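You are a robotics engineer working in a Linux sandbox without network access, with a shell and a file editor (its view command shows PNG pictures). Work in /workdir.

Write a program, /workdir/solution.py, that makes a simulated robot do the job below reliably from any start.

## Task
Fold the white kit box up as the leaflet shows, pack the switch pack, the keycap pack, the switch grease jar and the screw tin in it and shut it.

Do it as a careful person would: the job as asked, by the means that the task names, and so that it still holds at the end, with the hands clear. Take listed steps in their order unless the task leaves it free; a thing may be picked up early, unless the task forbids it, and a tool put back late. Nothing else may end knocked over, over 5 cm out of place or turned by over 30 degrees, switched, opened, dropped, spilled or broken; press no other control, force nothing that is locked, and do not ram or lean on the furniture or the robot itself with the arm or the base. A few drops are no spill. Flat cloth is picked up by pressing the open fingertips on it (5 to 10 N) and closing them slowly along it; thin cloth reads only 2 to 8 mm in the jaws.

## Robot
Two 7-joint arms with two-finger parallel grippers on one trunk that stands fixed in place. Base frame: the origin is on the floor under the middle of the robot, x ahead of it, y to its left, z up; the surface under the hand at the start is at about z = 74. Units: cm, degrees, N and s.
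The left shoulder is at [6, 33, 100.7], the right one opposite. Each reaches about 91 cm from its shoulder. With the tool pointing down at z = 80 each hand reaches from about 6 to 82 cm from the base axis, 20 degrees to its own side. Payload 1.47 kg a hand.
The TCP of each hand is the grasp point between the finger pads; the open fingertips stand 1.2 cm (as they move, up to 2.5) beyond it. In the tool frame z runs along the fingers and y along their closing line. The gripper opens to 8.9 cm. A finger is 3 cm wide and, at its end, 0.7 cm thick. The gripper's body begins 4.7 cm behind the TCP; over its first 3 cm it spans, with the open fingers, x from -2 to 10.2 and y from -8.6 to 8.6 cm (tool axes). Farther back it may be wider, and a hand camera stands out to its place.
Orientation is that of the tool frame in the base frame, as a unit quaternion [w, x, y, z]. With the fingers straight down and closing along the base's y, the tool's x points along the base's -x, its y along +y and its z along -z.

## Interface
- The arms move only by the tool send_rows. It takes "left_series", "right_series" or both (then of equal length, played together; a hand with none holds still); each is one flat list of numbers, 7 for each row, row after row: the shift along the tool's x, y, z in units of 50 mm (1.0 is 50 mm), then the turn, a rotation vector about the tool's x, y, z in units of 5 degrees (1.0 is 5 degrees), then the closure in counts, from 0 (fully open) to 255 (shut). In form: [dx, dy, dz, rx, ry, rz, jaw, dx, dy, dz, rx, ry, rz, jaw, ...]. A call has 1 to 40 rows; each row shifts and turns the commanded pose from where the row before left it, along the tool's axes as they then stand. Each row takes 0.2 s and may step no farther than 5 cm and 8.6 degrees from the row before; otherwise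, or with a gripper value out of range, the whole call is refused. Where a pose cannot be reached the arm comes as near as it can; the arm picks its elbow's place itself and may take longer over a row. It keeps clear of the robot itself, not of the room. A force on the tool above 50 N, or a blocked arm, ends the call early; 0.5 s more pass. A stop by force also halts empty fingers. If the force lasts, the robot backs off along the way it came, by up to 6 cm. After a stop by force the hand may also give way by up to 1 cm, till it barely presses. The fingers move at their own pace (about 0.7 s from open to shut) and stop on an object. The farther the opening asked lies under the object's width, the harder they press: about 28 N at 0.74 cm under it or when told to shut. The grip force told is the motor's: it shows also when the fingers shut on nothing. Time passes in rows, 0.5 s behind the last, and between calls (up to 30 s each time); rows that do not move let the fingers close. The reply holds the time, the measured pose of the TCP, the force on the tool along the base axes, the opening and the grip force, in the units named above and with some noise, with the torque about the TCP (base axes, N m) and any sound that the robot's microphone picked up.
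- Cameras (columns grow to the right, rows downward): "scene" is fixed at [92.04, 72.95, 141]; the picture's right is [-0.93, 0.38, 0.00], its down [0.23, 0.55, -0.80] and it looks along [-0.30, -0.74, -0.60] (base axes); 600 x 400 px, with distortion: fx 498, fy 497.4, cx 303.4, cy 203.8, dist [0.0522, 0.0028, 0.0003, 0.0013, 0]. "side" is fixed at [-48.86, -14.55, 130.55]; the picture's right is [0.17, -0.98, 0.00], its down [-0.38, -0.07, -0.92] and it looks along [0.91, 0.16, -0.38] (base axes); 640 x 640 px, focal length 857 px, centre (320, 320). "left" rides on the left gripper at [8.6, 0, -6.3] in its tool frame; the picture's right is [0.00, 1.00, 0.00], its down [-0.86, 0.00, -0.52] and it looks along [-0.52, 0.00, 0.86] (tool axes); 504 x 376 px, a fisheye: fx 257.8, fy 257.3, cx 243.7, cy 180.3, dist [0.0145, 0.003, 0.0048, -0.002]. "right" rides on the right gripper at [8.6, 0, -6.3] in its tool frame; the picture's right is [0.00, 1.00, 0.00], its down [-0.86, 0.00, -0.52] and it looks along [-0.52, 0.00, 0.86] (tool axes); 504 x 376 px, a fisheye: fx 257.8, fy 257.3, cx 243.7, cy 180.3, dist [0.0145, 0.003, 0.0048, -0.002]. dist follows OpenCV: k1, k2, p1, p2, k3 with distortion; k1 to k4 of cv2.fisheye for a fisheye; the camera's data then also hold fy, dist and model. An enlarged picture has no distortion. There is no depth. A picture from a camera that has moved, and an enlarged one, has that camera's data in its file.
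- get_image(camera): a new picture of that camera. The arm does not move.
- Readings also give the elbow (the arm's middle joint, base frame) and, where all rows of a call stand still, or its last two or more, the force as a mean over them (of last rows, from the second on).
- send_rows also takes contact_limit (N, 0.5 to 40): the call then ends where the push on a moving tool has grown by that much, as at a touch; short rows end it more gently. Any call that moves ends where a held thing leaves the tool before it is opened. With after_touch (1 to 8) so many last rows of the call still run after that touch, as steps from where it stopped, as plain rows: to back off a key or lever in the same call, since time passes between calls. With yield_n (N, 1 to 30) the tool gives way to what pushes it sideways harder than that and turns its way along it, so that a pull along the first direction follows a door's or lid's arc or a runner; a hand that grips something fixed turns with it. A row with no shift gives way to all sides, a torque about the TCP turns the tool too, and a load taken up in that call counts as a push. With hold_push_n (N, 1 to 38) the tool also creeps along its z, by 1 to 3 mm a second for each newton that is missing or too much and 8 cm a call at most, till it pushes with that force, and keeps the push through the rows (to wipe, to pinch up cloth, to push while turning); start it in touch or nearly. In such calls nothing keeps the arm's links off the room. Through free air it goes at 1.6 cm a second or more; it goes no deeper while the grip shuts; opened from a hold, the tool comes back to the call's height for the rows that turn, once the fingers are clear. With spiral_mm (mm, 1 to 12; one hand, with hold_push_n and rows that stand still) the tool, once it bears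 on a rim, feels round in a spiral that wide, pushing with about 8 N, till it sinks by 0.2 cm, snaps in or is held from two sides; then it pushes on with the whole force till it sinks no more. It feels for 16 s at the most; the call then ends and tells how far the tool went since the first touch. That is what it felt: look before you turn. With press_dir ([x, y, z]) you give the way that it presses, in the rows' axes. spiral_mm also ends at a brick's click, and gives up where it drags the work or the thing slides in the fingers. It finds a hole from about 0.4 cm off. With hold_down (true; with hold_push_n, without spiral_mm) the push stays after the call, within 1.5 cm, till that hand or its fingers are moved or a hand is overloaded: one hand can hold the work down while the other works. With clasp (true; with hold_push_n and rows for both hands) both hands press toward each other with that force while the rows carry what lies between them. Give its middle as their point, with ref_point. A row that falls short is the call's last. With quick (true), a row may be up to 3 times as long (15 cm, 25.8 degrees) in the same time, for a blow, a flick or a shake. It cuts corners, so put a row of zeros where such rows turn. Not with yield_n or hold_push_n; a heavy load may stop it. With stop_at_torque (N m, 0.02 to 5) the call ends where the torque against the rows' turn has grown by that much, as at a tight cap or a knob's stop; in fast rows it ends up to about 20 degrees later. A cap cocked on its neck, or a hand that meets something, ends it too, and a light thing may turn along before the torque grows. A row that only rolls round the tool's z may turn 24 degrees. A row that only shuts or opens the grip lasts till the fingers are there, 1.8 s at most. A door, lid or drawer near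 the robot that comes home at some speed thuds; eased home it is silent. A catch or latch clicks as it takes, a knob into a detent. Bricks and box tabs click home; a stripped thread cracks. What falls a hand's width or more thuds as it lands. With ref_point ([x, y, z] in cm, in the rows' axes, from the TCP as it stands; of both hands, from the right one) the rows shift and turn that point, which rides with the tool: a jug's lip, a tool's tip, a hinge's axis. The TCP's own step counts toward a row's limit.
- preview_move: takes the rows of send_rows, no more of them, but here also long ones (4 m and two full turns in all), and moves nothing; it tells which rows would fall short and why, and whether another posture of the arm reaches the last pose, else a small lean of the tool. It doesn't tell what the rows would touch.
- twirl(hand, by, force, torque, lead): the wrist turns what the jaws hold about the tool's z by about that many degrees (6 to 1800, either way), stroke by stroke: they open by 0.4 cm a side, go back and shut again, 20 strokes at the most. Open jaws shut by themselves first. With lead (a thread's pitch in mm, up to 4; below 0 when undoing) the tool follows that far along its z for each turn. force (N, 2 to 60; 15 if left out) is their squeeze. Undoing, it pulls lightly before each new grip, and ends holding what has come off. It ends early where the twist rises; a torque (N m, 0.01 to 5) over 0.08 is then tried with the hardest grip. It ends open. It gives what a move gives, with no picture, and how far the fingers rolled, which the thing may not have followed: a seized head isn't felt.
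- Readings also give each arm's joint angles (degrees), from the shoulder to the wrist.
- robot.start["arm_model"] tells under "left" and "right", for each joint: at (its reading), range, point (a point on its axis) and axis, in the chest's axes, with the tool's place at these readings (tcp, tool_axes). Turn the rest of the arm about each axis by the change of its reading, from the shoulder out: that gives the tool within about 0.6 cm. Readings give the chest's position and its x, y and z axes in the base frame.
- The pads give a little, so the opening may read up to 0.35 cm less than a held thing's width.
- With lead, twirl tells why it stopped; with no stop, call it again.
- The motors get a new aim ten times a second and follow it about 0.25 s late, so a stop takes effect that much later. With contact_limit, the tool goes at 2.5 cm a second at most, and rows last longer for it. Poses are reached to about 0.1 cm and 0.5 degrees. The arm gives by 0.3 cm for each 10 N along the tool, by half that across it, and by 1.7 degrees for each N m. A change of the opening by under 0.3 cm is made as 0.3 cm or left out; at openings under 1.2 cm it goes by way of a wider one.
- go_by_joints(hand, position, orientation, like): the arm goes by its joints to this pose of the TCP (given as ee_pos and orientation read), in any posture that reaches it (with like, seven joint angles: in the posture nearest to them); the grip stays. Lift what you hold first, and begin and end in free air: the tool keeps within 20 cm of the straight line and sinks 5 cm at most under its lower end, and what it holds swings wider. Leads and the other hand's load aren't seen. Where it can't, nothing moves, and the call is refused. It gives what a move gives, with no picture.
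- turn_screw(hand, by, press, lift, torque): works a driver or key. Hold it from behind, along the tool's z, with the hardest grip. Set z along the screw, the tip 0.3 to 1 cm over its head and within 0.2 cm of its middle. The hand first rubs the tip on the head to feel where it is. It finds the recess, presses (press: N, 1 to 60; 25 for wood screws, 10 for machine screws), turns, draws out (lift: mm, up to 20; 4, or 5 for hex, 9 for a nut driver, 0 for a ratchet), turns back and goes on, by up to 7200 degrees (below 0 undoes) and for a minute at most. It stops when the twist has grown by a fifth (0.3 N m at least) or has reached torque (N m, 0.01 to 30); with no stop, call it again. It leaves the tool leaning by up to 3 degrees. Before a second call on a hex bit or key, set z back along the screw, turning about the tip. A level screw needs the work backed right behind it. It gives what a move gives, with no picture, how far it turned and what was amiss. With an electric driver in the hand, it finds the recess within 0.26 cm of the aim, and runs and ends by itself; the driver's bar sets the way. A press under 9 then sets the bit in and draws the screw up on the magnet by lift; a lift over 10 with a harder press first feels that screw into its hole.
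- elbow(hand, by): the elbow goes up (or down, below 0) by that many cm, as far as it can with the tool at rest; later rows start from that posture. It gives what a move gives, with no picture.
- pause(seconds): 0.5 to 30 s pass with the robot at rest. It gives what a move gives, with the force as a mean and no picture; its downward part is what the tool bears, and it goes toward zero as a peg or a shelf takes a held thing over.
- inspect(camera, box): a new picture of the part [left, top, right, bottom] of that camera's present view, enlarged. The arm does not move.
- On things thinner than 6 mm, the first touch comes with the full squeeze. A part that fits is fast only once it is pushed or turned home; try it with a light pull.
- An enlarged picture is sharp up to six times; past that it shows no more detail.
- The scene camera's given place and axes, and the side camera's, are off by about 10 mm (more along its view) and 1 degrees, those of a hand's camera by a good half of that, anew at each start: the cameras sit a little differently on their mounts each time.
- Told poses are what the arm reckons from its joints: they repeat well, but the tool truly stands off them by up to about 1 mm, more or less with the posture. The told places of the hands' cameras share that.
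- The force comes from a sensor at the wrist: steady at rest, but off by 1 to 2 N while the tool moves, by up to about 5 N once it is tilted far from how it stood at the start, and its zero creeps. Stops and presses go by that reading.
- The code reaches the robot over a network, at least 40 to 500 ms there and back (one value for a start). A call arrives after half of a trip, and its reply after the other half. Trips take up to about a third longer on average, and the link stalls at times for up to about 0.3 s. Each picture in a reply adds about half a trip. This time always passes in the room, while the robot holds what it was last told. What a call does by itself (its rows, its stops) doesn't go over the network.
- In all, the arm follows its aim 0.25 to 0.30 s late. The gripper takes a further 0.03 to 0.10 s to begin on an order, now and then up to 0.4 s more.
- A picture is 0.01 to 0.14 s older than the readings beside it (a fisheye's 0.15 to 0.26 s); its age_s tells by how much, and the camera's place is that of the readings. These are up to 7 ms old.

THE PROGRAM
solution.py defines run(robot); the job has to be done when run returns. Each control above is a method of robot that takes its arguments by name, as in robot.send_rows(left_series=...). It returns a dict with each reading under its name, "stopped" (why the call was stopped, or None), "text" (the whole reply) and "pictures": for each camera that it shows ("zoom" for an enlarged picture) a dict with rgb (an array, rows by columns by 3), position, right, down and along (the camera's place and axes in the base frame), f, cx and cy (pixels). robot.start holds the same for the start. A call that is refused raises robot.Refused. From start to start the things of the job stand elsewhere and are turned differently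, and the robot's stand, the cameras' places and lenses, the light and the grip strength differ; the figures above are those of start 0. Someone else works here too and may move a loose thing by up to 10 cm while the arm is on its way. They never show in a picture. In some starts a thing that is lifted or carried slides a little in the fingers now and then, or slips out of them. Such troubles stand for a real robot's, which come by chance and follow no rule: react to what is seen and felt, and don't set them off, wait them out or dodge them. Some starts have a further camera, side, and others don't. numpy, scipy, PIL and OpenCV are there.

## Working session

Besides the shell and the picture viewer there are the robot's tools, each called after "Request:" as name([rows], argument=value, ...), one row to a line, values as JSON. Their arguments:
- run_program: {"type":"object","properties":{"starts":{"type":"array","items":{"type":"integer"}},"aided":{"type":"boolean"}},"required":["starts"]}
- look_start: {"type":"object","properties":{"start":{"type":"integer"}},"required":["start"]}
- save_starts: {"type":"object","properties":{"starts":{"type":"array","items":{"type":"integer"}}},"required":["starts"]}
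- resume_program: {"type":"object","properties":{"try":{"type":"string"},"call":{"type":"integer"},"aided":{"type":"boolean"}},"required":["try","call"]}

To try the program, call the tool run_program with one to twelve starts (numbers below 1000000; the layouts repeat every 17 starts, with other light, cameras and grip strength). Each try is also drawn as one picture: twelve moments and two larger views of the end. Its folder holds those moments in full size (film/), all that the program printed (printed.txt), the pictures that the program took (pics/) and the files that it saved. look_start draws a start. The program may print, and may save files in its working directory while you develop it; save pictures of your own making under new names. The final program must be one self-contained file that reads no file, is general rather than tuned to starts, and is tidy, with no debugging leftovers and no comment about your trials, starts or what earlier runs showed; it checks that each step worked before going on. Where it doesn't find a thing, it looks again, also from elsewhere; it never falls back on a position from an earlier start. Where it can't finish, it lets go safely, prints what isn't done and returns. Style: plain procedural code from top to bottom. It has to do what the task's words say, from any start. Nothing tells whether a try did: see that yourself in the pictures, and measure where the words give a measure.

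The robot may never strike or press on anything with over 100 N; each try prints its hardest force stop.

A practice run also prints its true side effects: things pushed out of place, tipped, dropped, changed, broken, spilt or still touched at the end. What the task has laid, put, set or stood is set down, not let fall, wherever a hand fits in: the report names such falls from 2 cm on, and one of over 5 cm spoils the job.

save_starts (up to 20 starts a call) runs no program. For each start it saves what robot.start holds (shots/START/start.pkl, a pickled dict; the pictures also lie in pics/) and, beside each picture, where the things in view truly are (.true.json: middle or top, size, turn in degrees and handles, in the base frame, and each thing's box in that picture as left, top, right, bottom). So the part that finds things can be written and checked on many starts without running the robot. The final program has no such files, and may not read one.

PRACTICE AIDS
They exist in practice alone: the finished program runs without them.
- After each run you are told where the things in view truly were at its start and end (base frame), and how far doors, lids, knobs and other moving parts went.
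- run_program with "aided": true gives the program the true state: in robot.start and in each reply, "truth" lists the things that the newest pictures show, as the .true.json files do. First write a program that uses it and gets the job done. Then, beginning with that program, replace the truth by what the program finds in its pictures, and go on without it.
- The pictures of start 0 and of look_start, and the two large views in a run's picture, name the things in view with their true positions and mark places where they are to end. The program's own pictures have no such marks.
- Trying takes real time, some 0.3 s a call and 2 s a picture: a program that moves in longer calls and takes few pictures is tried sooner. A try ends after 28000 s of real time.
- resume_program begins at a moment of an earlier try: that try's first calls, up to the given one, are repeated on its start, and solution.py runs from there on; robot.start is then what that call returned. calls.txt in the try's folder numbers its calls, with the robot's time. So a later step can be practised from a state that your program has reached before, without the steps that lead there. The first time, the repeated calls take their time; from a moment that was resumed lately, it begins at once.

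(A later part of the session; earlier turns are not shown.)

```bash
cd /workdir; wc -l src/*.py; cat src/1_motion.py
```

```text
  305 src/1_motion.py
  198 src/2_vision.py
  156 src/3_track.py
  302 src/4_fold.py
  220 src/5_pack.py
   66 src/6_shut.py
   34 src/7_run.py
 1281 total
"""Fold the white kit box, pack the four things in it and shut it.

Places are given in the box's frame, in cm: the origin lies on the table under the middle of the
base, U points to the box's right, V back toward the lid and UP up.
"""
import re
from types import SimpleNamespace

import cv2
import numpy as np
from scipy.ndimage import gaussian_filter1d
from scipy.optimize import least_squares
from scipy.spatial import cKDTree
from scipy.spatial.transform import Rotation

U, V, UP = np.eye(3)
TABLE_Z = 74.0
CARD = 0.3                  # thickness of the card
WALL = 5.05                 # height of the folded walls
OPEN = 8.89                 # widest opening of the jaws
TIP = 2.43                  # the shut fingertips stand this far beyond the TCP
FINGER = 1.5                # half the width of a finger

S = SimpleNamespace()       # the robot, its last reply and all that is known of the scene


class Stuck(Exception):
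    """A step could not be done."""


# ---------------------------------------------------------------------------------- geometry

def sin(degrees):
    return np.sin(np.radians(degrees))


def cos(degrees):
    return np.cos(np.radians(degrees))


def unit(vector):
    return np.asarray(vector, float) / np.linalg.norm(vector)


def turn(axis, degrees):
    return Rotation.from_rotvec(np.radians(degrees) * unit(axis)).as_matrix()


def span(first, last, step):
    """Values from first to last, both included, at most step apart."""
    return np.linspace(first, last, int(np.ceil(abs(last - first) / step)) + 1)


def placed(points, where):
    """Points of a thing that stands on the table at where = (x, y, yaw), in the base frame."""
    return np.asarray(points, float) @ turn(UP, where[2]).T + (where[0], where[1], TABLE_Z)


def local(points, where):
    """The inverse of placed."""
    return (np.asarray(points, float) - (where[0], where[1], TABLE_Z)) @ turn(UP, where[2])


def leaning(toward, degrees):
    """The way the fingers point when the hand leans over toward a side."""
    return -unit(toward) * sin(degrees) - UP * cos(degrees)


def spoke(out, degrees):
    """The direction of a panel that pointed out when flat, once it is folded up by degrees."""
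    return out * cos(degrees) + UP * sin(degrees)


def swung(points, hinge, out, degrees):
    """Where points of such a panel get to."""
    return hinge + (points - hinge) @ turn(np.cross(out, UP), degrees).T


def apart(first, second):
    """How far two places (x, y, yaw) of the box differ, in cm at its far parts."""
    return np.linalg.norm(placed([20 * V, -15 * V], first) - placed([20 * V, -15 * V], second), axis=1).max()


def pose(point, along, camera, at=(0, 0, TIP), where=None):
    """The TCP's pose that puts the tool's point at on a point of the box, or of a thing at where."""
    where = S.box if where is None else where
    z = unit(along)
    x = unit(camera - z * (z @ camera))
    axes = turn(UP, where[2]) @ np.column_stack([x, np.cross(z, x), z])
    return placed(point, where) - axes @ at, axes


def distance(first, second):
    """How far two poses differ, in cm at a point near the tool."""
    return np.linalg.norm(first[0] - second[0]) + 10 * np.linalg.norm(first[1] - second[1])


def tip_length(width):
    """How far the fingertips stand beyond the TCP at an opening."""
    return np.sqrt(5.5 ** 2 - (3.55 - (OPEN - width) / 2) ** 2) - 3.0


# ---------------------------------------------------------------------------------- the arms

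def measured(hand):
    w, x, y, z = S.reply[hand + "_orientation"]
    return np.array(S.reply[hand + "_ee_pos"], float), Rotation.from_quat([x, y, z, w]).as_matrix()


def tip(hand, at=(0, 0, TIP)):
    position, axes = measured(hand)
    return local(position + axes @ at, S.box)


def force(hand):
    return np.array(S.reply[hand + "_ft_force"]) @ turn(UP, S.box[2])


def opening(hand):
    return S.reply[hand + "_grip_width"]


def shoulder(hand):
    return S.chest + S.arms[hand]["point"][0]


def forward(hand, joints):
    """The TCP's position and axes at these joint angles, and the Jacobian there."""
    arm = S.arms[hand]
    axes, shift, points, spins = np.eye(3), S.chest, [], []
    for point, axis, at, angle in zip(arm["point"], arm["axis"], arm["at"], joints):
        points.append(axes @ point + shift)
        spins.append(axes @ axis)
        axes = axes @ turn(axis, angle - at)
        shift = points[-1] - axes @ point
    position = axes @ arm["tcp"] + shift
    jacobian = np.hstack([np.cross(spins, position - np.array(points)), spins]).T
    return position, axes @ np.transpose(arm["tool_axes"]), jacobian


def give(hand):
    """The matrix of how far the tool gives under a force, in cm per N along the base axes."""
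    jacobian = forward(hand, S.reply[hand + "_joint angles"])[2][:3]
    return jacobian @ jacobian.T / 80000 + 0.0175 * np.eye(3)


def loaded(hand, goal, load):
    """The pose to command so that the tool stays at goal while load pushes on it."""
    return (goal[0] - S.give[hand] @ turn(UP, S.box[2]) @ load, *goal[1:])


def reaches(hand, goal):
    """Whether the wrist can get to where this pose needs it, with the arm still a little bent."""
    along = goal[1][:, 2]
    arm = goal[0] - 24.7 * along - shoulder(hand)
    return np.hypot(np.linalg.norm(np.cross(arm, along)) - 7.6, arm @ along) < 63


def in_reach(hand, point, along, camera, where=None):
    """The fingers' direction along, tipped toward the shoulder by as little as reaching a point needs."""
    toward = local(shoulder(hand), S.box if where is None else where) - point
    for degrees in range(0, 46, 3):
        tipped = turn(np.cross(UP, toward), degrees) @ along
        if reaches(hand, pose(point, tipped, camera, where=where)):
            return tipped
    raise Stuck(f"a place is out of the {hand} hand's reach")


def move(hand, poses, step=4.0, degrees=8.0, holding=False, **options):
    """Goes through poses (position, axes[, opening]); returns why it was stopped, or ''."""
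    position, axes = S.aim[hand]
    width, rows = S.width[hand], []
    for goal in poses:
        width = goal[2] if len(goal) > 2 else width
        spin = Rotation.from_matrix(axes.T @ goal[1]).as_rotvec()
        count = max(np.linalg.norm(goal[0] - position) / step, np.degrees(np.linalg.norm(spin)) / degrees)
        for part in np.linspace(0, 1, max(1, int(np.ceil(count - 1e-6))) + 1)[1:]:
            rows.append((position + (goal[0] - position) * part,
                         axes @ Rotation.from_rotvec(spin * part).as_matrix(), width))
        position, axes = goal[:2]
    for first in range(0, len(rows), 40):
        series = []
        for position, axes, width in rows[first:first + 40]:
            before, frame = S.aim[hand]
            spin = Rotation.from_matrix(frame.T @ axes).as_rotvec(degrees=True)
            closure = np.clip(round(255 * (1 - width / OPEN)), 0, 255)
            series += [*((position - before) @ frame / 5), *(spin / 5), closure]
            S.aim[hand], S.width[hand] = (position, axes), width
        S.reply = S.robot.send_rows(**{hand + "_series": [float(n) for n in series]}, **options)
        S.clicks += sum(line.count("click") for line in S.reply["text"].splitlines() if line.startswith("heard"))
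        why = S.reply["stopped"] or ("out of reach" if "out of reach" in S.reply["text"] else "")
        if why:
            S.aim[hand] = measured(hand)
            if "passed its limit" in why or "blocked" in why:
                raise Stuck(f"the {hand} hand ran into something")
            if why == "out of reach" or ("left the tool" in why and not holding):
                row = first + int(re.search(r"row (\d+)", S.reply["stopped"] or S.reply["text"])[1]) - 1
                if why != "out of reach":
                    return move(hand, rows[row:], step, degrees, **options)
                if distance(S.aim[hand], rows[row]) < 1.5:
                    return move(hand, rows[row + 1:], step, degrees, holding, **options)
            return why
    return ""


def shift(hand, by, **options):
    position, axes = S.aim[hand]
    return move(hand, [(position + turn(UP, S.box[2]) @ by, axes)], **options)


def jaws(hand, width):
    if width != S.width[hand]:
        move(hand, [(*S.aim[hand], width)])


def route(hand, start, goal):
    """Poses from start to goal, rolling the way round that keeps the last joint in its range."""
    swing = Rotation.align_vectors([goal[1][:, 2]], [start[1][:, 2]])[0]
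    roll = Rotation.from_matrix((swing.as_matrix() @ start[1]).T @ goal[1]).as_rotvec(degrees=True)[2]
    ways = []
    for angle in (roll, roll - np.copysign(360, roll)):
        count = max(abs(angle) / 7.5, np.linalg.norm(goal[0] - start[0]) / 4, swing.magnitude() / 0.1)
        poses = [(start[0] + (goal[0] - start[0]) * part,
                  Rotation.from_rotvec(swing.as_rotvec() * part).as_matrix() @ start[1] @ turn(UP, angle * part))
                 for part in np.linspace(0, 1, int(count * 1.15) + 2)[1:]]
        joints = np.array(S.reply[hand + "_joint angles"], float)
        for position, axes in poses + poses[-1:]:
            now, frame, jacobian = forward(hand, joints)
            jacobian[3:] *= 20
            error = np.r_[position - now, 20 * Rotation.from_matrix(axes @ frame.T).as_rotvec()]
            joints += np.degrees(jacobian.T @ np.linalg.solve(jacobian @ jacobian.T + 4 * np.eye(6), error))
        ways.append((abs(joints[6]), poses))
        if abs(joints[6]) < 160:
            break
    return min(ways, key=lambda way: way[0])[1]


def unfold_arm(hand, goal):
    """Goes by the joints to a pose high in free air, in the plain posture with the elbow up."""
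    ahead, camera = (np.degrees(np.arctan2(y, x)) for x, y, _ in (goal[0] - shoulder(hand), goal[1][:, 0]))
    side = 1 if hand == "left" else -1
    like = [-side * ahead, 10, 0, 120, 0, 50, side * ((camera - ahead + 180) % 360 - 180)]
    quaternion = np.roll(Rotation.from_matrix(goal[1]).as_quat(), 1)
    try:
        S.reply = S.robot.go_by_joints(hand=hand, position=goal[0].tolist(), orientation=quaternion.tolist(),
                                       like=[float(angle) for angle in like])
    except S.robot.Refused:
        pass
    S.aim[hand] = measured(hand)


def travel(hand, goal, height=12, **options):
    """Rises to a height over the table, goes across and comes down on a pose in free air."""
    for again in (False, True):
        start, above = [(np.r_[position[:2], max(position[2], TABLE_Z + height)], axes)
                        for position, axes in (S.aim[hand], goal[:2])]
        down = [(np.r_[goal[0][:2], z], goal[1]) for z in span(above[0][2], goal[0][2], 2.5)]
        why = move(hand, [start, start] + route(hand, start, above) + down + [goal[:2]], 4.9, 8.5, **options)
        if "left the tool" in why:
            return why
        S.aim[hand] = measured(hand)
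        wound_up = abs(S.reply[hand + "_joint angles"][2]) > 30
        if not why and (again or not wound_up):
            if distance(S.aim[hand], goal) > 0.15:
                move(hand, [goal[:2]])
            S.give[hand] = give(hand)
            return ""
        if again or why not in ("", "out of reach"):
            raise Stuck(f"the {hand} hand could not get to its place ({why})")
        high = (np.r_[S.aim[hand][0][:2], max(S.aim[hand][0][2], TABLE_Z + 22)], S.aim[hand][1])
        move(hand, [high])
        unfold_arm(hand, S.aim[hand])


def touch(hand, depth, limit=2.5, **options):
    """Lowers the hand till it touches something, slowly where that is due at depth; tells whether it did."""
    position, axes = S.aim[hand]
    steps = [*span(0, max(0, depth - 0.7), 0.45)[1:], *span(max(0, depth - 0.55), depth + 0.8, 0.16)]
    return bool(move(hand, [(position - UP * step, axes) for step in steps], contact_limit=limit, **options))


def bear_down(hand, newtons):
    """Presses straight down and keeps pressing while the other hand works."""
    way = -unit(give(hand) @ UP)
    move(hand, [S.aim[hand]] * 5, hold_push_n=float(newtons * -way[2]), hold_down=True,
         press_dir=[float(n) for n in way @ S.aim[hand][1]])
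    S.give[hand] = give(hand)
    S.aim[hand] = loaded(hand, measured(hand), UP * (force(hand) @ UP))


def lift_off(hand, height=2):
    """Takes the load off the tool the way it was put on, then raises it."""
    position, axes = measured(hand)
    move(hand, [(position, axes), (position + UP * height, axes)], step=1)
    S.aim[hand] = measured(hand)


def wake(robot):
    S.robot, S.reply = robot, robot.start
    S.arms, S.chest = robot.start["arm_model"], np.array(robot.start["chest position"], float)
    S.aim = {hand: measured(hand) for hand in ("left", "right")}
    S.give = {hand: give(hand) for hand in S.aim}
    S.width = {hand: OPEN for hand in S.aim}
    S.mount = {hand: np.zeros(6) for hand in S.aim}
    S.box, S.clicks = np.zeros(3), 0
```

```bash
cd /workdir; cat src/2_vision.py src/3_track.py
```

```text
# ---------------------------------------------------------------------------------- seeing

BROWN = 0.1


def tint(picture):
    """A camera's colour cast: the colour of the brightest parts of its picture, which are white card."""
    rgb = cv2.blur(picture["rgb"], (5, 5)).reshape(-1, 3)
    return np.median(rgb[rgb.min(axis=1) >= np.percentile(rgb.min(axis=1), 93)], axis=0)


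def photograph(hand):
    move(hand, [S.aim[hand]])
    picture = S.robot.get_image(camera=hand)["pictures"][hand]
    return dict(picture, hand=hand, rgb=np.float32(picture["rgb"] * (200 / S.tint[hand])))


def eye(picture):
    """Where a hand's camera truly stood, and its axes."""
    axes = np.column_stack([picture["right"], picture["down"], picture["along"]])
    mount = S.mount[picture["hand"]]
    return picture["position"] + axes @ mount[:3], axes @ Rotation.from_rotvec(mount[3:], degrees=True).as_matrix()


def colours(picture, points):
    """What a picture shows at an array of points in the base frame; black outside it."""
    position, axes = eye(picture)
    x, y, z = np.moveaxis((points - position) @ axes, -1, 0)
    off_axis = np.hypot(x, y) + 1e-9
    angle = np.minimum(np.arctan2(off_axis, z), 1.4)
    scale = angle * np.polyval([*picture["dist"][::-1], 1], angle ** 2) / off_axis
    columns, rows = picture["cx"] + picture["f"] * x * scale, picture["cy"] + picture["fy"] * y * scale
    return cv2.remap(picture["rgb"], columns.astype("f4"), rows.astype("f4"), cv2.INTER_LINEAR)


def green(rgb):
    """Which of these colours are the table's."""
    return rgb[..., 1] > 1.15 * rgb[..., 0] + 4


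def brown(rgb):
    """How much these colours are like the card's cut edge."""
    return (rgb[..., 0] - rgb[..., 2]) / (rgb.mean(axis=-1) + 20)


def grid(middle, radius, cell):
    """A square of points on the table; rows go along y and columns along x."""
    x, y = np.meshgrid(*2 * [np.arange(-radius, radius + cell / 2, cell)])
    return np.dstack([middle[0] + x, middle[1] + y, np.full(x.shape, TABLE_Z)])


def border(corners, height, sides=(1, -1), cut=False, step=0.7):
    """Points (u, v, height, outward normal, cut) along an edge of the box's right half, or its mirror image.

    A cut edge shows as a brown line; any other as the place where card ends and table begins.
    """
    rows = []
    for first, last in zip(np.array(corners), np.array(corners[1:])):
        du, dv = last - first
        for part in span(0, 1, step / np.hypot(du, dv))[1:-1]:
            rows.append([*(first + (last - first) * part), height, *unit([dv, -du, 0]), cut])
    return np.vstack([np.array(rows) * (side, 1, 1, side, 1, 1, 1) for side in sides])


def blank_outline():
    """The edges of the flat blank, by the part that they belong to."""
    side = [(10.5, -11.87), (13.85, -11.87), (14.78, -9.8), (14.78, -6), (15, -6),
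            (15, 5.9), (14.78, 5.9), (14.78, 9.4), (13.75, 11.36), (12.5, 11.36)]
    wing = [(11.43, 12.35), (12.45, 13.55), (13.72, 15.85), (13.72, 20), (10, 21.47)]
    return {"front": border([(9.6, -16.3), (9.9, -11.9)], CARD),
            "right side": border(side, CARD, [1]), "left side": border(side, CARD, [-1]),
            "right wing": border(wing, CARD, [1]), "left wing": border(wing, CARD, [-1]),
            "flap": border([(9.2, 22.3), (8.1, 26.2), (0, 26.2)], CARD)}


def search_box(picture, radius, yaws):
    """The place near the last known one where the box's outline best matches the picture."""
    outline = np.vstack(list(S.outline.values()))
    cells = grid(S.box, radius + 30, 0.5)
    lines = cv2.dilate(np.float32(brown(cv2.blur(picture["rgb"], (3, 3))) > BROWN), np.ones((5, 5)))
    layers = []
    for height, cut in np.unique(outline[:, [2, 6]], axis=0):
        shown = (colours(dict(picture, rgb=lines), cells + UP * height) if cut
                 else green(colours(picture, cells)) | green(colours(picture, cells + UP * height)))
        layers.append((np.float32(shown), outline[(outline[:, 2] == height) & (outline[:, 6] == cut)], cut))
    found = []
    for yaw in yaws:
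        score = 0
        for shown, edge, cut in layers:
            kernel = np.zeros((121, 121), "f4")
            for weight, out in ((1, 0 if cut else 0.8), (-1, -0.8)):
                spots = np.rint((edge[:, :3] + out * edge[:, 3:6]) @ turn(UP, yaw).T * 2).astype(int) + 60
                np.add.at(kernel, (spots[:, 1], spots[:, 0]), weight)
            score = score + cv2.matchTemplate(shown, kernel, cv2.TM_CCORR)
        _, best, _, (column, row) = cv2.minMaxLoc(cv2.GaussianBlur(score, (3, 3), 0))
        found.append((best, *cells[row + 60, column + 60, :2], yaw))
    return np.array(max(found)[1:])


def sightings(picture, reach):
    """Rays (camera axes) to the edges that show within reach of the outline, with its points and normals."""
    outline = np.vstack(list(S.outline.values()))
    points, normals, cut = outline[:, :3], outline[:, 3:6], outline[:, 6] > 0
    position, axes = eye(picture)
    points[~cut & (np.sum((local(position, S.box) - points) * normals, axis=1) > 0), 2] = 0
    offsets = np.arange(-reach - 0.48, reach + 0.5, 0.04)
    lines = placed(points[:, None] + offsets[:, None] * normals[:, None], S.box)
    rgb, index = colours(picture, lines), np.arange(len(points))
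    signal = np.where(cut[:, None], brown(gaussian_filter1d(rgb, 2.5, axis=1)),
                      gaussian_filter1d(rgb[..., 1] - rgb[..., 0], 3, axis=1, order=1))
    step = np.argmax(signal[:, 12:-12], axis=1) + 12
    inside, outside = rgb[index, step - 11], rgb[index, step + 11]
    good = np.where(cut, (signal[index, step] > np.maximum(BROWN, 0.06 + brown(inside))) & (inside[:, 0] > 45),
                    green(outside) & ~green(inside) & (inside[:, 0] > outside[:, 0]))
    return ((lines[index, step] - position) @ axes)[good], points[good], normals[good]


def misses(picture, rays, points, normals):
    """How far the sightings lie outside the outline."""
    position, axes = eye(picture)
    rays = rays @ axes.T
    hits = position + rays * ((TABLE_Z + points[:, 2] - position[2]) / rays[:, 2])[:, None]
    return np.sum((local(hits, S.box) - points) * normals, axis=1)


def fit_box(pictures, hand=None):
    """Fits the box's place, and the mount of that hand's camera, to pictures.

    Returns for each picture how many sightings bear the fit out, across the box and along it.
    """
    def errors(values):
        S.box = values[:3]
        if hand:
            S.mount[hand] = values[3:]
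        return np.concatenate([(values[:3] - before) * 0.05, values[3:] * 0.05]
                              + [misses(picture, *sights) for picture, sights in zip(pictures, seen)])

    before = S.box
    for reach in (1.6, 1.6, 0.9, 0.5, 0.4) if hand else (0.9, 0.5, 0.4):
        seen = [sightings(picture, reach) for picture in pictures]
        guess = np.r_[S.box, S.mount[hand] if hand else []]
        errors(least_squares(errors, guess, loss="cauchy", f_scale=reach / 4).x)
    return np.array([np.sum(sights[2][abs(misses(picture, *sights)) < 0.15, :2] ** 2, axis=0)
                     for picture, sights in zip(pictures, seen)])


def fold_angle(picture, edge_at, angles):
    """The angle at which a panel's brown cut edge, with the points edge_at(angle), shows; 0 if at none."""
    rgb = colours(picture, placed([edge_at(angle) for angle in angles], S.box))
    shown = gaussian_filter1d(np.median(cv2.dilate(brown(rgb), np.ones((3, 1))), axis=1), 1.5)
    return angles[shown.argmax()] if shown.max() > BROWN else 0


def survey_table(pictures):
    """Finds the table's frame (from its front right corner), its depth and the spots that things take up."""
    cells = grid(S.box, 60, 0.5)
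    spots = local(cells, S.box)
    blank = np.zeros(cells.shape[:2], "u1")
    corners = (placed(np.vstack(list(S.outline.values()))[:, :3], S.box) - cells[0, 0])[:, :2] * 2
    cv2.fillConvexPoly(blank, cv2.convexHull(np.rint(corners).astype("i4")), 1)
    blank = cv2.dilate(blank, np.ones((5, 5)))
    bare = np.any([green(colours(picture, cells)) for picture in pictures], axis=0)
    bare = cv2.morphologyEx(np.uint8(bare & (np.linalg.norm(spots, axis=2) < 60)), cv2.MORPH_OPEN, np.ones((3, 3)))
    patches = cv2.connectedComponents(bare | blank)[1]
    top = (bare > 0) & (patches == patches[120, 120])
    yaw = S.box[2] + (cv2.minAreaRect(spots[top][:, :2].astype("f4"))[2] + 45) % 90 - 45
    u, v, _ = local(cells[top], (0, 0, yaw)).T
    S.table = np.r_[placed((u.max(), v.min(), 0), (0, 0, yaw))[:2], yaw]
    S.depth = v.max() - v.min()
    taken = cv2.morphologyEx(1 - (bare | blank), cv2.MORPH_OPEN, np.ones((4, 4))) > 0
    taken = local(cells[taken], S.table)
    S.taken = taken[(taken[:, 0] < -2) & (taken[:, 1] > 1.5) & (taken[:, 1] < S.depth - 2), :2]


def work_place():
    """Where the blank is best folded: its front strip over the table's edge, clear of things, in reach."""
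    crowd = cKDTree(S.taken)
    swept = np.vstack([*(edge[::4, :3] for edge in blank_outline().values()),
                       [(-18, 0, 0), (-17, 18, 0), (-25, 18, 0), (-25, 21, 0), (-19, 24, 0)]])
    borne = np.array([(16.5, 15, 0), (16.5, 20, 0), (-17, -2, 0), (0, 38.2, 0), (-10, -8, 0), (6, -7, 0)])
    u, v = (values.ravel() for values in np.meshgrid(np.arange(-32, -12, 0.5), np.arange(4, 16, 0.5)))
    middles = np.column_stack([u, v, 0 * u])[:, None]
    found = []
    for yaw in range(-46, 47, 2):
        axes = turn(UP, yaw).T
        spots = middles + borne @ axes
        off = np.maximum(0, np.max([spots[..., 0], -spots[..., 1], spots[..., 1] - S.depth], axis=0))
        strip = np.maximum(0, (middles + np.array([-2, -13, 0]) @ axes)[:, 0, 1])
        gaps = crowd.query((middles + swept @ axes)[..., :2], distance_upper_bound=2)[0]
        cost = 30 * (off.sum(axis=1) + strip) + 10 * np.maximum(0, 2 - gaps).sum(axis=1)
        for hand, best, wrist in (("left", (-6, -55, 0), (-2, -26, 0)), ("right", (42, -12, 0), (17, 5, 0))):
            ways = (middles + np.array([best, wrist]) @ axes - local(shoulder(hand), S.table))[..., :2]
            misfit, room = np.linalg.norm(ways, axis=2).T
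            cost += misfit + 4 * np.maximum(0, 24 - room)
        found.append((cost.min(), *placed(middles[cost.argmin(), 0], S.table)[:2], S.table[2] + yaw))
    return np.array(min(found)[1:])


# ---------------------------------------------------------------------------------- keeping track of the box

def other(hand):
    return "left" if hand == "right" else "right"


def hover(hand, point, camera, where=None):
    """Brings a hand over a point, upright as far as its reach allows."""
    goal = pose(point, in_reach(hand, point, -UP, np.array(camera), where), np.array(camera), where=where)
    if np.linalg.norm(goal[0] - S.aim[hand][0]) > 1:
        travel(hand, goal, point[2] + TIP)


def look(hand, point, camera, where=None):
    hover(hand, point, camera, where)
    return photograph(hand)


def calibrate(hand, *views):
    """Finds how a hand's camera sits on its mount; returns the pictures, or nothing if they don't agree."""
    pictures = [look(hand, *view) for view in (*views, S.lookout[hand])]
    support = fit_box(pictures, hand)
    return pictures if min(support[:-1].min(), support[-1].sum()) > 8 else []


def discover_box():
    """Finds the flat blank with the right hand's camera, which is calibrated on it; returns the pictures."""
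    middle = np.r_[(S.aim["left"][0] + S.aim["right"][0])[:2] / 2, 0]
    position, axes = S.aim["right"]
    for offset in ((0, 0, 0), (12, 0, 0), (0, -15, 0), (12, 0, 8)):
        if any(offset):
            travel("right", (position + offset, axes))
        pictures = [photograph("right")]
        fits = []
        for quarter in range(0, 360, 90):
            S.box, S.mount["right"] = middle, np.zeros(6)
            S.box = search_box(pictures[0], 35, range(quarter - 180, quarter - 90, 3))
            fits.append((fit_box(pictures, "right").sum(), S.box, S.mount["right"]))
        support, S.box, S.mount["right"] = max(fits, key=lambda fit: fit[0])
        views = support > 60 and calibrate("right", ((-1, 4, 19), -U), ((0, 9, 19), V), ((7, 6, 17), U))
        if views:
            return pictures + views
    raise Stuck("the box was not found")


def calibrate_left():
    """Calibrates the left hand's camera on the box and gives that hand its lookout."""
    for _ in range(3):
        before = S.box
        S.lookout["left"] = (np.array([-14, -4, 17]), (-1, -1, 0))
        if calibrate("left", ((-2, 14, 17), V), ((-7, 8, 17), -U), ((-2, 6, 17), -V)):
            return
        del S.lookout["left"]
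        S.box, S.mount["left"] = before, np.zeros(6)
        find_box()
    raise Stuck("the left hand's pictures of the box do not agree")


def find_box():
    """Looks from the hands' lookouts where the box is now, and searches for it if it has been moved."""
    last = S.box
    for rise in (0, 6, 12):
        pictures = [look(hand, point + UP * rise, camera, last) for hand, (point, camera) in S.lookout.items()]
        for picture in [None] + pictures:
            S.box = last
            if picture:
                S.box = search_box(picture, 12 + rise, last[2] + np.arange(-30, 31, 3))
            support = fit_box(pictures)
            if support.sum(axis=0).min() > 8 and support.sum(axis=1).min() > 5:
                return
        S.box = last
    raise Stuck("the box was lost from sight")


def in_place(hand):
    """Whether a hand's camera shows the box where it was last found."""
    expected = S.box
    still = fit_box([photograph(hand)]).sum() > 5 and apart(S.box, expected) < 1.2
    S.box = expected
    return still


def hold(hand, spot, along, camera, newtons, at=(0, 0, TIP)):
    """Pins the box down at a spot, and checks with the other hand's camera that it is still in place."""
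    for _ in range(4):
        find_box()
        hover(other(hand), *S.lookout[other(hand)])
        jaws(hand, 0)
        travel(hand, pose((*spot[:2], 8), in_reach(hand, spot + 2 * UP, along, camera), camera, at))
        if touch(hand, 7.7 - spot[2]) and tip(hand, at)[2] < spot[2] + 1.5:
            bear_down(hand, newtons)
            if in_place(other(hand)):
                return
        lift_off(hand, 8)
    raise Stuck("the box could not be held down")


def let_go(hand):
    """Takes the working hand out of the way, then ends this hand's hold."""
    hover(other(hand), *S.lookout[other(hand)])
    lift_off(hand)


def withdraw(hand):
    """Lets go of what the jaws pinch and takes the hand up, out of the box."""
    if opening(hand) > 0.1:
        jaws(hand, min(OPEN, opening(hand) + 2))
    lift_off(hand, max(1, 12 - tip(hand)[2]))


def while_held(grip, *jobs):
    """Does jobs (function, hand, panel, ...) with the box held down; after a failure the hold is renewed."""
    held = False
    for job, hand, name, *settings in jobs:
        for tries in range(4):
            if not held:
                hold(other(hand), *grip)
            try:
                held = job(hand, name, tries, *settings)
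            except Stuck as trouble:
                held = False
                print(f"At the {name}: {trouble}.")
                withdraw(hand)
            if held:
                break
            let_go(other(hand))
        else:
            raise Stuck(f"the {name} did not stay as it was folded")
    let_go(other(hand))


def bring_box():
    """Slides the box by its right side to the work place, unless it is there."""
    def grip(up, where):
        return pose(SIDE + up * UP, -UP, V, where=where)

    for _ in range(4):
        find_box()
        if apart(S.box, S.work) < 2:
            return
        jaws("right", 4)
        travel("right", grip(7, S.box))
        if not move("right", [grip(2.4, S.box)], step=0.5, contact_limit=4):
            jaws("right", 0)
            if 0.12 < opening("right") < 0.7:
                move("right", [grip(2.4, S.work)] * 2, step=0.8, degrees=2, holding=True)
                position, axes = measured("right")
                yaw = np.degrees(np.arctan2(-axes[0, 0], axes[1, 0]))
                S.box = np.r_[(position - grip(2.4, (0, 0, yaw))[0])[:2], yaw]
        jaws("right", 4.5)
        shift("right", 8 * UP, step=2)
        hover("right", *S.lookout["right"])
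        jaws("right", 0)
    raise Stuck("the box could not be brought to the table's edge")
```

```bash
cd /workdir; cat src/4_fold.py
```

```text
# ---------------------------------------------------------------------------------- folding

SIDE = np.array([10.15, 0, CARD / 2])
WING = np.array([9.71, 17.7, CARD / 2])
BACK = np.array([0, 6.15, CARD / 2])


def panel(hinge, out, length, half, moment, most, rest, slack):
    """A panel: the middle of its hinge, the way it points, its length and half the width of its free edge,
    the moment (N cm) that bends it, how far it is bent, the angle at which it is to rest and how much less will do."""
    return SimpleNamespace(**locals())


MIRROR = np.array([-1, 1, 1])
PANELS = {"right side": panel(SIDE, U, 4.85, 5, 16, 172, 88, 5),
          "left side": panel(SIDE * MIRROR, -U, 4.85, 5, 16, 172, 88, 5),
          "right wing": panel(WING, U, 3.69, 1.7, 14, 162, 83, 2),
          "left wing": panel(WING * MIRROR, -U, 3.69, 1.7, 14, 160, 83, 2),
          "flap": panel(np.array([0, 22.27, CARD / 2]), V, 3.93, 7, 24, 130, 70, 6)}


def free_edge(name, degrees):
    """Points along a panel's free edge, when it is folded up by degrees."""
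    part = PANELS[name]
    length = part.length + (0.3 if "wing" in name else 0)
    along = np.linspace(-part.half, part.half, 15)[:, None] * np.cross(part.out, UP)
    return part.hinge + length * spoke(part.out, degrees) + along


def blade(hand, part, out, up, load=(0, 0, 0)):
    """The pose with the inner edge of the shut fingertips at out and up from the foot of a panel's hinge."""
    point = (*(part.hinge + part.out * out)[:2], up)
    return loaded(hand, pose(point, -UP, part.out, (-FINGER, 0, TIP)), load)


def prise(hand, part, extra):
    """Presses the fingers against a flat panel's edge and lifts it by friction; tells whether it came."""
    out, length = part.out, part.length
    lift = part.moment / length
    push = 5.5 + 1.4 * lift + extra

    def at():
        point = tip(hand, (-FINGER, 0, TIP))
        return (point - part.hinge) @ out, point[2]

    travel(hand, blade(hand, part, length + 0.45, 0.9), 19)
    if not touch(hand, 0.9, 3):
        return False
    move(hand, [blade(hand, part, length + 0.45, at()[1] - 0.03, 3 * UP)] * 2)
    floor = at()[1]
    move(hand, [blade(hand, part, length - 0.05, floor, 3 * out + 3 * UP)]
         + [blade(hand, part, length - 0.1, floor, push * out + 3 * UP)] * 2, step=0.09)
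    edge, radius = at()[0], length - 0.1
    move(hand, [blade(hand, part, edge + radius * (cos(a) - 1) + 0.1 * sin(a),
                      floor + radius * sin(a) + 0.1 * (1 - cos(a)),
                      push * spoke(out, a) + lift * min(1, a / 15) * spoke(out, a - 90))
                for a in (0, 2, 4, 6, 8, 10, 13, *range(16, 53, 4))], step=0.5)
    came = force(hand) @ spoke(out, 52) > 3
    move(hand, [blade(hand, part, edge - length * (1 - cos(52)) + 1.1, length * sin(52) - 0.3),
                blade(hand, part, edge + 0.7, length * sin(22))], step=1)
    return came


def overbend(hand, part):
    """Sweeps a panel that already stands off the table far over, and lets it spring back."""
    out, length, most = part.out, part.length, part.most
    drop = length * sin(22) - 0.4
    lowest = length * sin(62) - drop

    def over(a):
        radius = min(length - 0.9, lowest + (a - 90) / 40)
        return blade(hand, part, radius * cos(a) + 0.15 * sin(a), 0.15 + radius * sin(a) - 0.15 * cos(a),
                     spoke(out, a - 90) * part.moment / radius)

    move(hand, [blade(hand, part, length + 0.9, 0.4)], step=1.5)
    move(hand, [blade(hand, part, length * cos(a) + 0.15 * sin(a), length * sin(a) - drop,
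                      out * 1.6 * part.moment / length) for a in range(22, 63, 5)]
         + [over(a) for a in span(90, most, 5)] + [over(most)], step=0.6)
    move(hand, [over(a) for a in span(most, 95, 10)] + [blade(hand, part, length * cos(75) + 1, lowest)], step=1.5)


def crease(hand, name, tries):
    """Folds a panel up; tells whether it rests at its angle."""
    part = PANELS[name]
    jaws(hand, 0)
    if name not in S.outline:
        travel(hand, blade(hand, part, part.length + 0.9, 7), 19)
    if name not in S.outline or prise(hand, part, tries):
        S.outline.pop(name, None)
        overbend(hand, part)
    position, axes = S.aim[hand]
    move(hand, [(np.r_[position[:2], TABLE_Z + 10], axes), blade(hand, part, tries % 2 * 2, 12)])
    S.angle[name] = fold_angle(photograph(hand), lambda a: free_edge(name, a), range(121))
    if S.angle[name] > 55:
        part.most = min(172, part.most + 1.6 * (part.rest - S.angle[name]))
    elif S.angle[name] > 15:
        S.outline.pop(name, None)
    return S.angle[name] >= part.rest - part.slack


def fold_ear(hand, name, tries, first=-45, most=134, least=55):
    """Sweeps an ear inward from first to most degrees; tells whether it rests at more than least."""
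    side, end = name.split()[0] + " side", 1 if "back" in name else -1
    part = PANELS[side]
    out, hinge = part.out, part.hinge + 5.83 * end * V
    camera = U if hand == "right" else -U
    along = in_reach(hand, hinge + 3.5 * out + 5 * end * V + UP, -UP, camera)

    def push(a, clear=0.0):
        ear, face = end * V * cos(a) - out * sin(a), out * cos(a) + end * V * sin(a)
        corner = out * np.interp(a, [0, 65, 90, 115], [1.5, 1.2, 0, -1.4]) + end * V * np.interp(a, [-15, 10], [-1, 1])
        return pose(hinge + 4 * ear + (CARD / 2 + clear) * face + corner + 1.2 * UP, along, camera)

    def top_edge(a):
        flat = hinge + 4.63 * out + np.linspace(1, 3.4, 15)[:, None] * end * V
        return swung(swung(flat, hinge, end * V, a), part.hinge, out, S.angle[side])

    most += 2 * tries
    travel(hand, push(first, 2.2))
    move(hand, [push(a) for a in span(first, most, 7)] + [push(most)] * 2, step=0.8)
    move(hand, [push(a) for a in span(most, 65, 10)], step=1.5)
    shift(hand, 11 * UP, step=3)
    picture = photograph(hand)
    S.angle[side] = fold_angle(picture, lambda a: free_edge(side, a), range(55, 100)) or S.angle[side]
    return fold_angle(picture, top_edge, range(0, 121, 2)) > least


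def press_ear(hand, name, tries):
    """Bends a back ear so far over that it stays square to its side; tells whether it does."""
    if not fold_ear(hand, name, tries, 60, 170, 80):
        return False
    S.outline[name] = border([(10, 5.68), (6.8, 5.68)], WALL - 0.25, [1 if hand == "right" else -1], True, 0.25)
    return True


def roll_front_wall():
    """Rolls the front strip up over the ears and down inside, ending in a pinch; tells whether the strip came."""
    root = np.array([-2, -6.16, CARD / 2])

    def finger(point, lean, aside, short=0.0, width=0.0, load=(0, 0, 0)):
        at = (0, width / 2 + aside, tip_length(width) - short)
        return loaded("left", (*pose(point, leaning(-V, lean), -U, at), width), load)

    def on_strip(wall, inner, distance):
        top = inner - np.interp(inner - wall, [0, 20, 65, 180], [0, 10, 13, 90])
        return (root + 4.78 * spoke(-V, wall) + 0.69 * spoke(-V, top) + distance * spoke(-V, inner)
                + CARD / 2 * spoke(-V, inner - 90))

    def lean(a):
        return np.interp(a, [100, 140, 170, 200], [17, -8, -8, 0])

    def at_edge(a, length, load=(0, 0, 0)):
        return finger(root + length * spoke(-V, a) + CARD / 2 * spoke(-V, a - 90), lean(a), 0.65,
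                      np.interp(a, [5, 30], [0.45, 0.8]), load=load)

    travel("left", at_edge(0, 10.9))
    move("left", [at_edge(0, 9.6)], step=0.15, contact_limit=2.5)
    length = 10.05 - (S.aim["left"][0] - at_edge(0, 10.05)[0]) @ turn(UP, S.box[2]) @ V
    poses = [at_edge(a, np.interp(a, [15, 50], [length, 10.05]),
                     np.interp(a, [15, 35], [4.5, 2]) * spoke(-V, a) + 2.5 * min(1, a / 10) * spoke(-V, a - 90))
             for a in (0, 0, 2, 4, 7, 10, 13, 16, *range(20, 51, 5))]
    for a in range(65, 181, 5):
        load = (np.interp(a, [60, 100, 130], [2.5, 1.5, 0]) * spoke(-V, a - 90)
                + np.interp(a, [60, 100, 120, 180], [1, 5, 8, 6.5]) * UP)
        poses.append(finger(on_strip(min(80, a - 19), a, np.interp(a, [60, 80], [3.8, 3.6])), lean(a),
                            np.interp(a, [100, 180], [0.6, 0.3]), np.interp(a, [100, 180], [0.2, 0]), load=load))
    move("left", poses + poses[-1:] * 2, step=1)
    if force("left")[2] < 2.5:
        return False
    move("left", [finger(on_strip(80, 180, 3.6 - 0.3 * width / 4.6), lean(180), 0.3, 0, width, 6.5 * UP)
                  for width in [*np.linspace(0.9, 4.6, 9), 4.6, 4.6]], step=1)
    for angles in (range(185, 201, 5), range(205, 216, 5), range(220, 241, 5), range(245, 261, 5)):
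        poses = []
        for a in angles:
            wall, aside = np.interp(a, [195, 225], [80, 90]), np.interp(a, [180, 200], [0.3, 0])
            point = on_strip(wall, a, 3.6)
            outside = root[1] - 4.78 * cos(wall) - np.interp(a, [190, 205], [0.55, 0.15])
            poses.append(finger(point, lean(a), aside, 0, min(4.6, point[1] - outside - aside),
                                np.interp(a, [180, 230, 260], [6.5, 4, 0]) * UP))
        move("left", poses, step=1)
    move("left", [finger(np.array([-2, -5.82, 1.4]), 0, 0)] * 4)
    return True


def lock_front_wall():
    """Rocks the pinched wall till it has closed up, then pushes its tabs home; tells whether both clicked."""
    height = tip("left")[2]

    def pinch(rock, newtons):
        goal = pose((-2, -6.31, height), leaning(U, rock), -U, (0, -opening("left") / 2, TIP))
        return loaded("left", goal, newtons * UP)

    S.give["left"] = give("left")
    move("left", [pinch(0, 0)] * 2)
    for rock in (8, -8) * 7:
        if opening("left") > 1:
            move("left", [pinch(rock, -2)] * 2, degrees=4)
    move("left", [pinch(0, 0)] * 2)
    for newtons in (15, 28, 36, 42, 46, 50):
        if S.clicks < 2 and 0.8 < opening("left") < 1.1 and force("left")[2] < 43:
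            move("left", [pinch(0, newtons)] * 3)
    move("left", [pinch(0, 0)] * 2)
    return S.clicks >= 2


def fold_front_wall(hand, name, tries):
    """Tells whether the double wall stands with both tabs in their slots."""
    S.clicks = 0
    locked = roll_front_wall() and opening(hand) < 2.7 and (lock_front_wall() or lock_front_wall())
    withdraw(hand)
    jaws(hand, 0)
    if locked:
        S.outline["front"] = border([(0, -6.31), (10.35, -6.31), (10.35, 5.9)], WALL)
        S.outline["rim"] = border([(10.2, -5.8), (10.2, 5.4)], WALL - 0.1, cut=True)
        S.angle["right side"] = S.angle["left side"] = 89
    return locked


def flap_edge(wall, lid):
    """Points along the flap's free edge, with the back wall and the lid at these angles to the table."""
    return swung(swung(free_edge("flap", S.angle["flap"]), BACK + 4.83 * V, V, lid - wall), BACK, V, wall)


def raise_lid(hand, name, tries):
    """Creases the back wall by swinging the lid up by its right wing; tells whether it rests half open."""
    wing = S.angle["right wing"]
    tilt = turn(V, 90 - wing)

    def grip(angle, back=0.0):
        lid = turn(U, angle + np.interp(angle, [46, 95], [0, -20]))
        along = lid @ tilt @ leaning(V, 28)
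        point = BACK + 4.75 * spoke(V, angle) + lid @ ((9.71, 6.32, 0) + 1.35 * spoke(U, wing))
        return pose(point - along * back, along, lid @ tilt @ V)

    start = S.angle.get(name, 0)
    jaws(hand, 3)
    travel(hand, grip(start, 5))
    move(hand, [grip(start)], step=1.5)
    jaws(hand, 0)
    move(hand, [grip(a) for a in [*span(start, 95, 4), 95, 95, *span(91, 46, 4), 46]], step=1.2, holding=True)
    jaws(hand, 3)
    position, axes = S.aim[hand]
    move(hand, [(position - 6 * axes[:, 2], axes)])
    jaws(hand, 0)
    picture = look(hand, np.array([14, 6, 20]), U)
    S.angle[name] = S.angle["lid"] = fold_angle(picture, lambda a: flap_edge(a, a), range(71))
    return S.angle[name] > 25


def on_base(side):
    """The hold on the base's right (side 1) or left (side -1) half: spot, fingers' direction, camera, newtons."""
    return np.array([4.5 * side, 0, CARD]), leaning((side, 0.4 * side, 0), 15), side * U, 28


def on_lid(u, v, newtons):
    return np.array([u, v, CARD]), leaning(-V, 35), -U, newtons


def set_out():
    """Finds the blank and the place at the table's edge where it is to be folded."""
    S.tint = {hand: tint(S.robot.start["pictures"][hand]) for hand in S.aim}
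    S.outline, S.angle = blank_outline(), {}
    S.lookout = {"right": (np.array([20, 19, 17]), (1, 0.5, 0))}
    jaws("right", 0)
    survey_table(discover_box())
    S.work = work_place()


def fold_right_side():
    home = S.aim["left"]
    while_held(on_base(-1), (crease, "right", "right side"))
    travel("left", home)
    bring_box()


def fold_left_side_and_ears():
    calibrate_left()
    while_held(on_base(1), (crease, "left", "left side"), (fold_ear, "left", "left front ear"),
               (fold_ear, "left", "left back ear"))
    while_held(on_base(-1), (fold_ear, "right", "right back ear"))


def fold_front():
    bring_box()
    while_held((np.array([0, 4, CARD]), leaning(V, 30), V, 30), (fold_ear, "left", "right front ear"),
               (fold_front_wall, "left", "front wall"))


def press_left_ear():
    while_held(on_base(1), (press_ear, "left", "left back ear"))


def fold_wings_and_flap():
    while_held(on_lid(-3, 17.5, 30), (crease, "right", "right wing"))
    while_held(on_lid(5, 17.5, 30), (crease, "right", "left wing"))
    while_held(on_lid(0, 15.5, 34), (crease, "right", "flap"))


def fold_back_wall():
    while_held(on_base(-1), (press_ear, "right", "right back ear"), (raise_lid, "right", "back wall"))
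```

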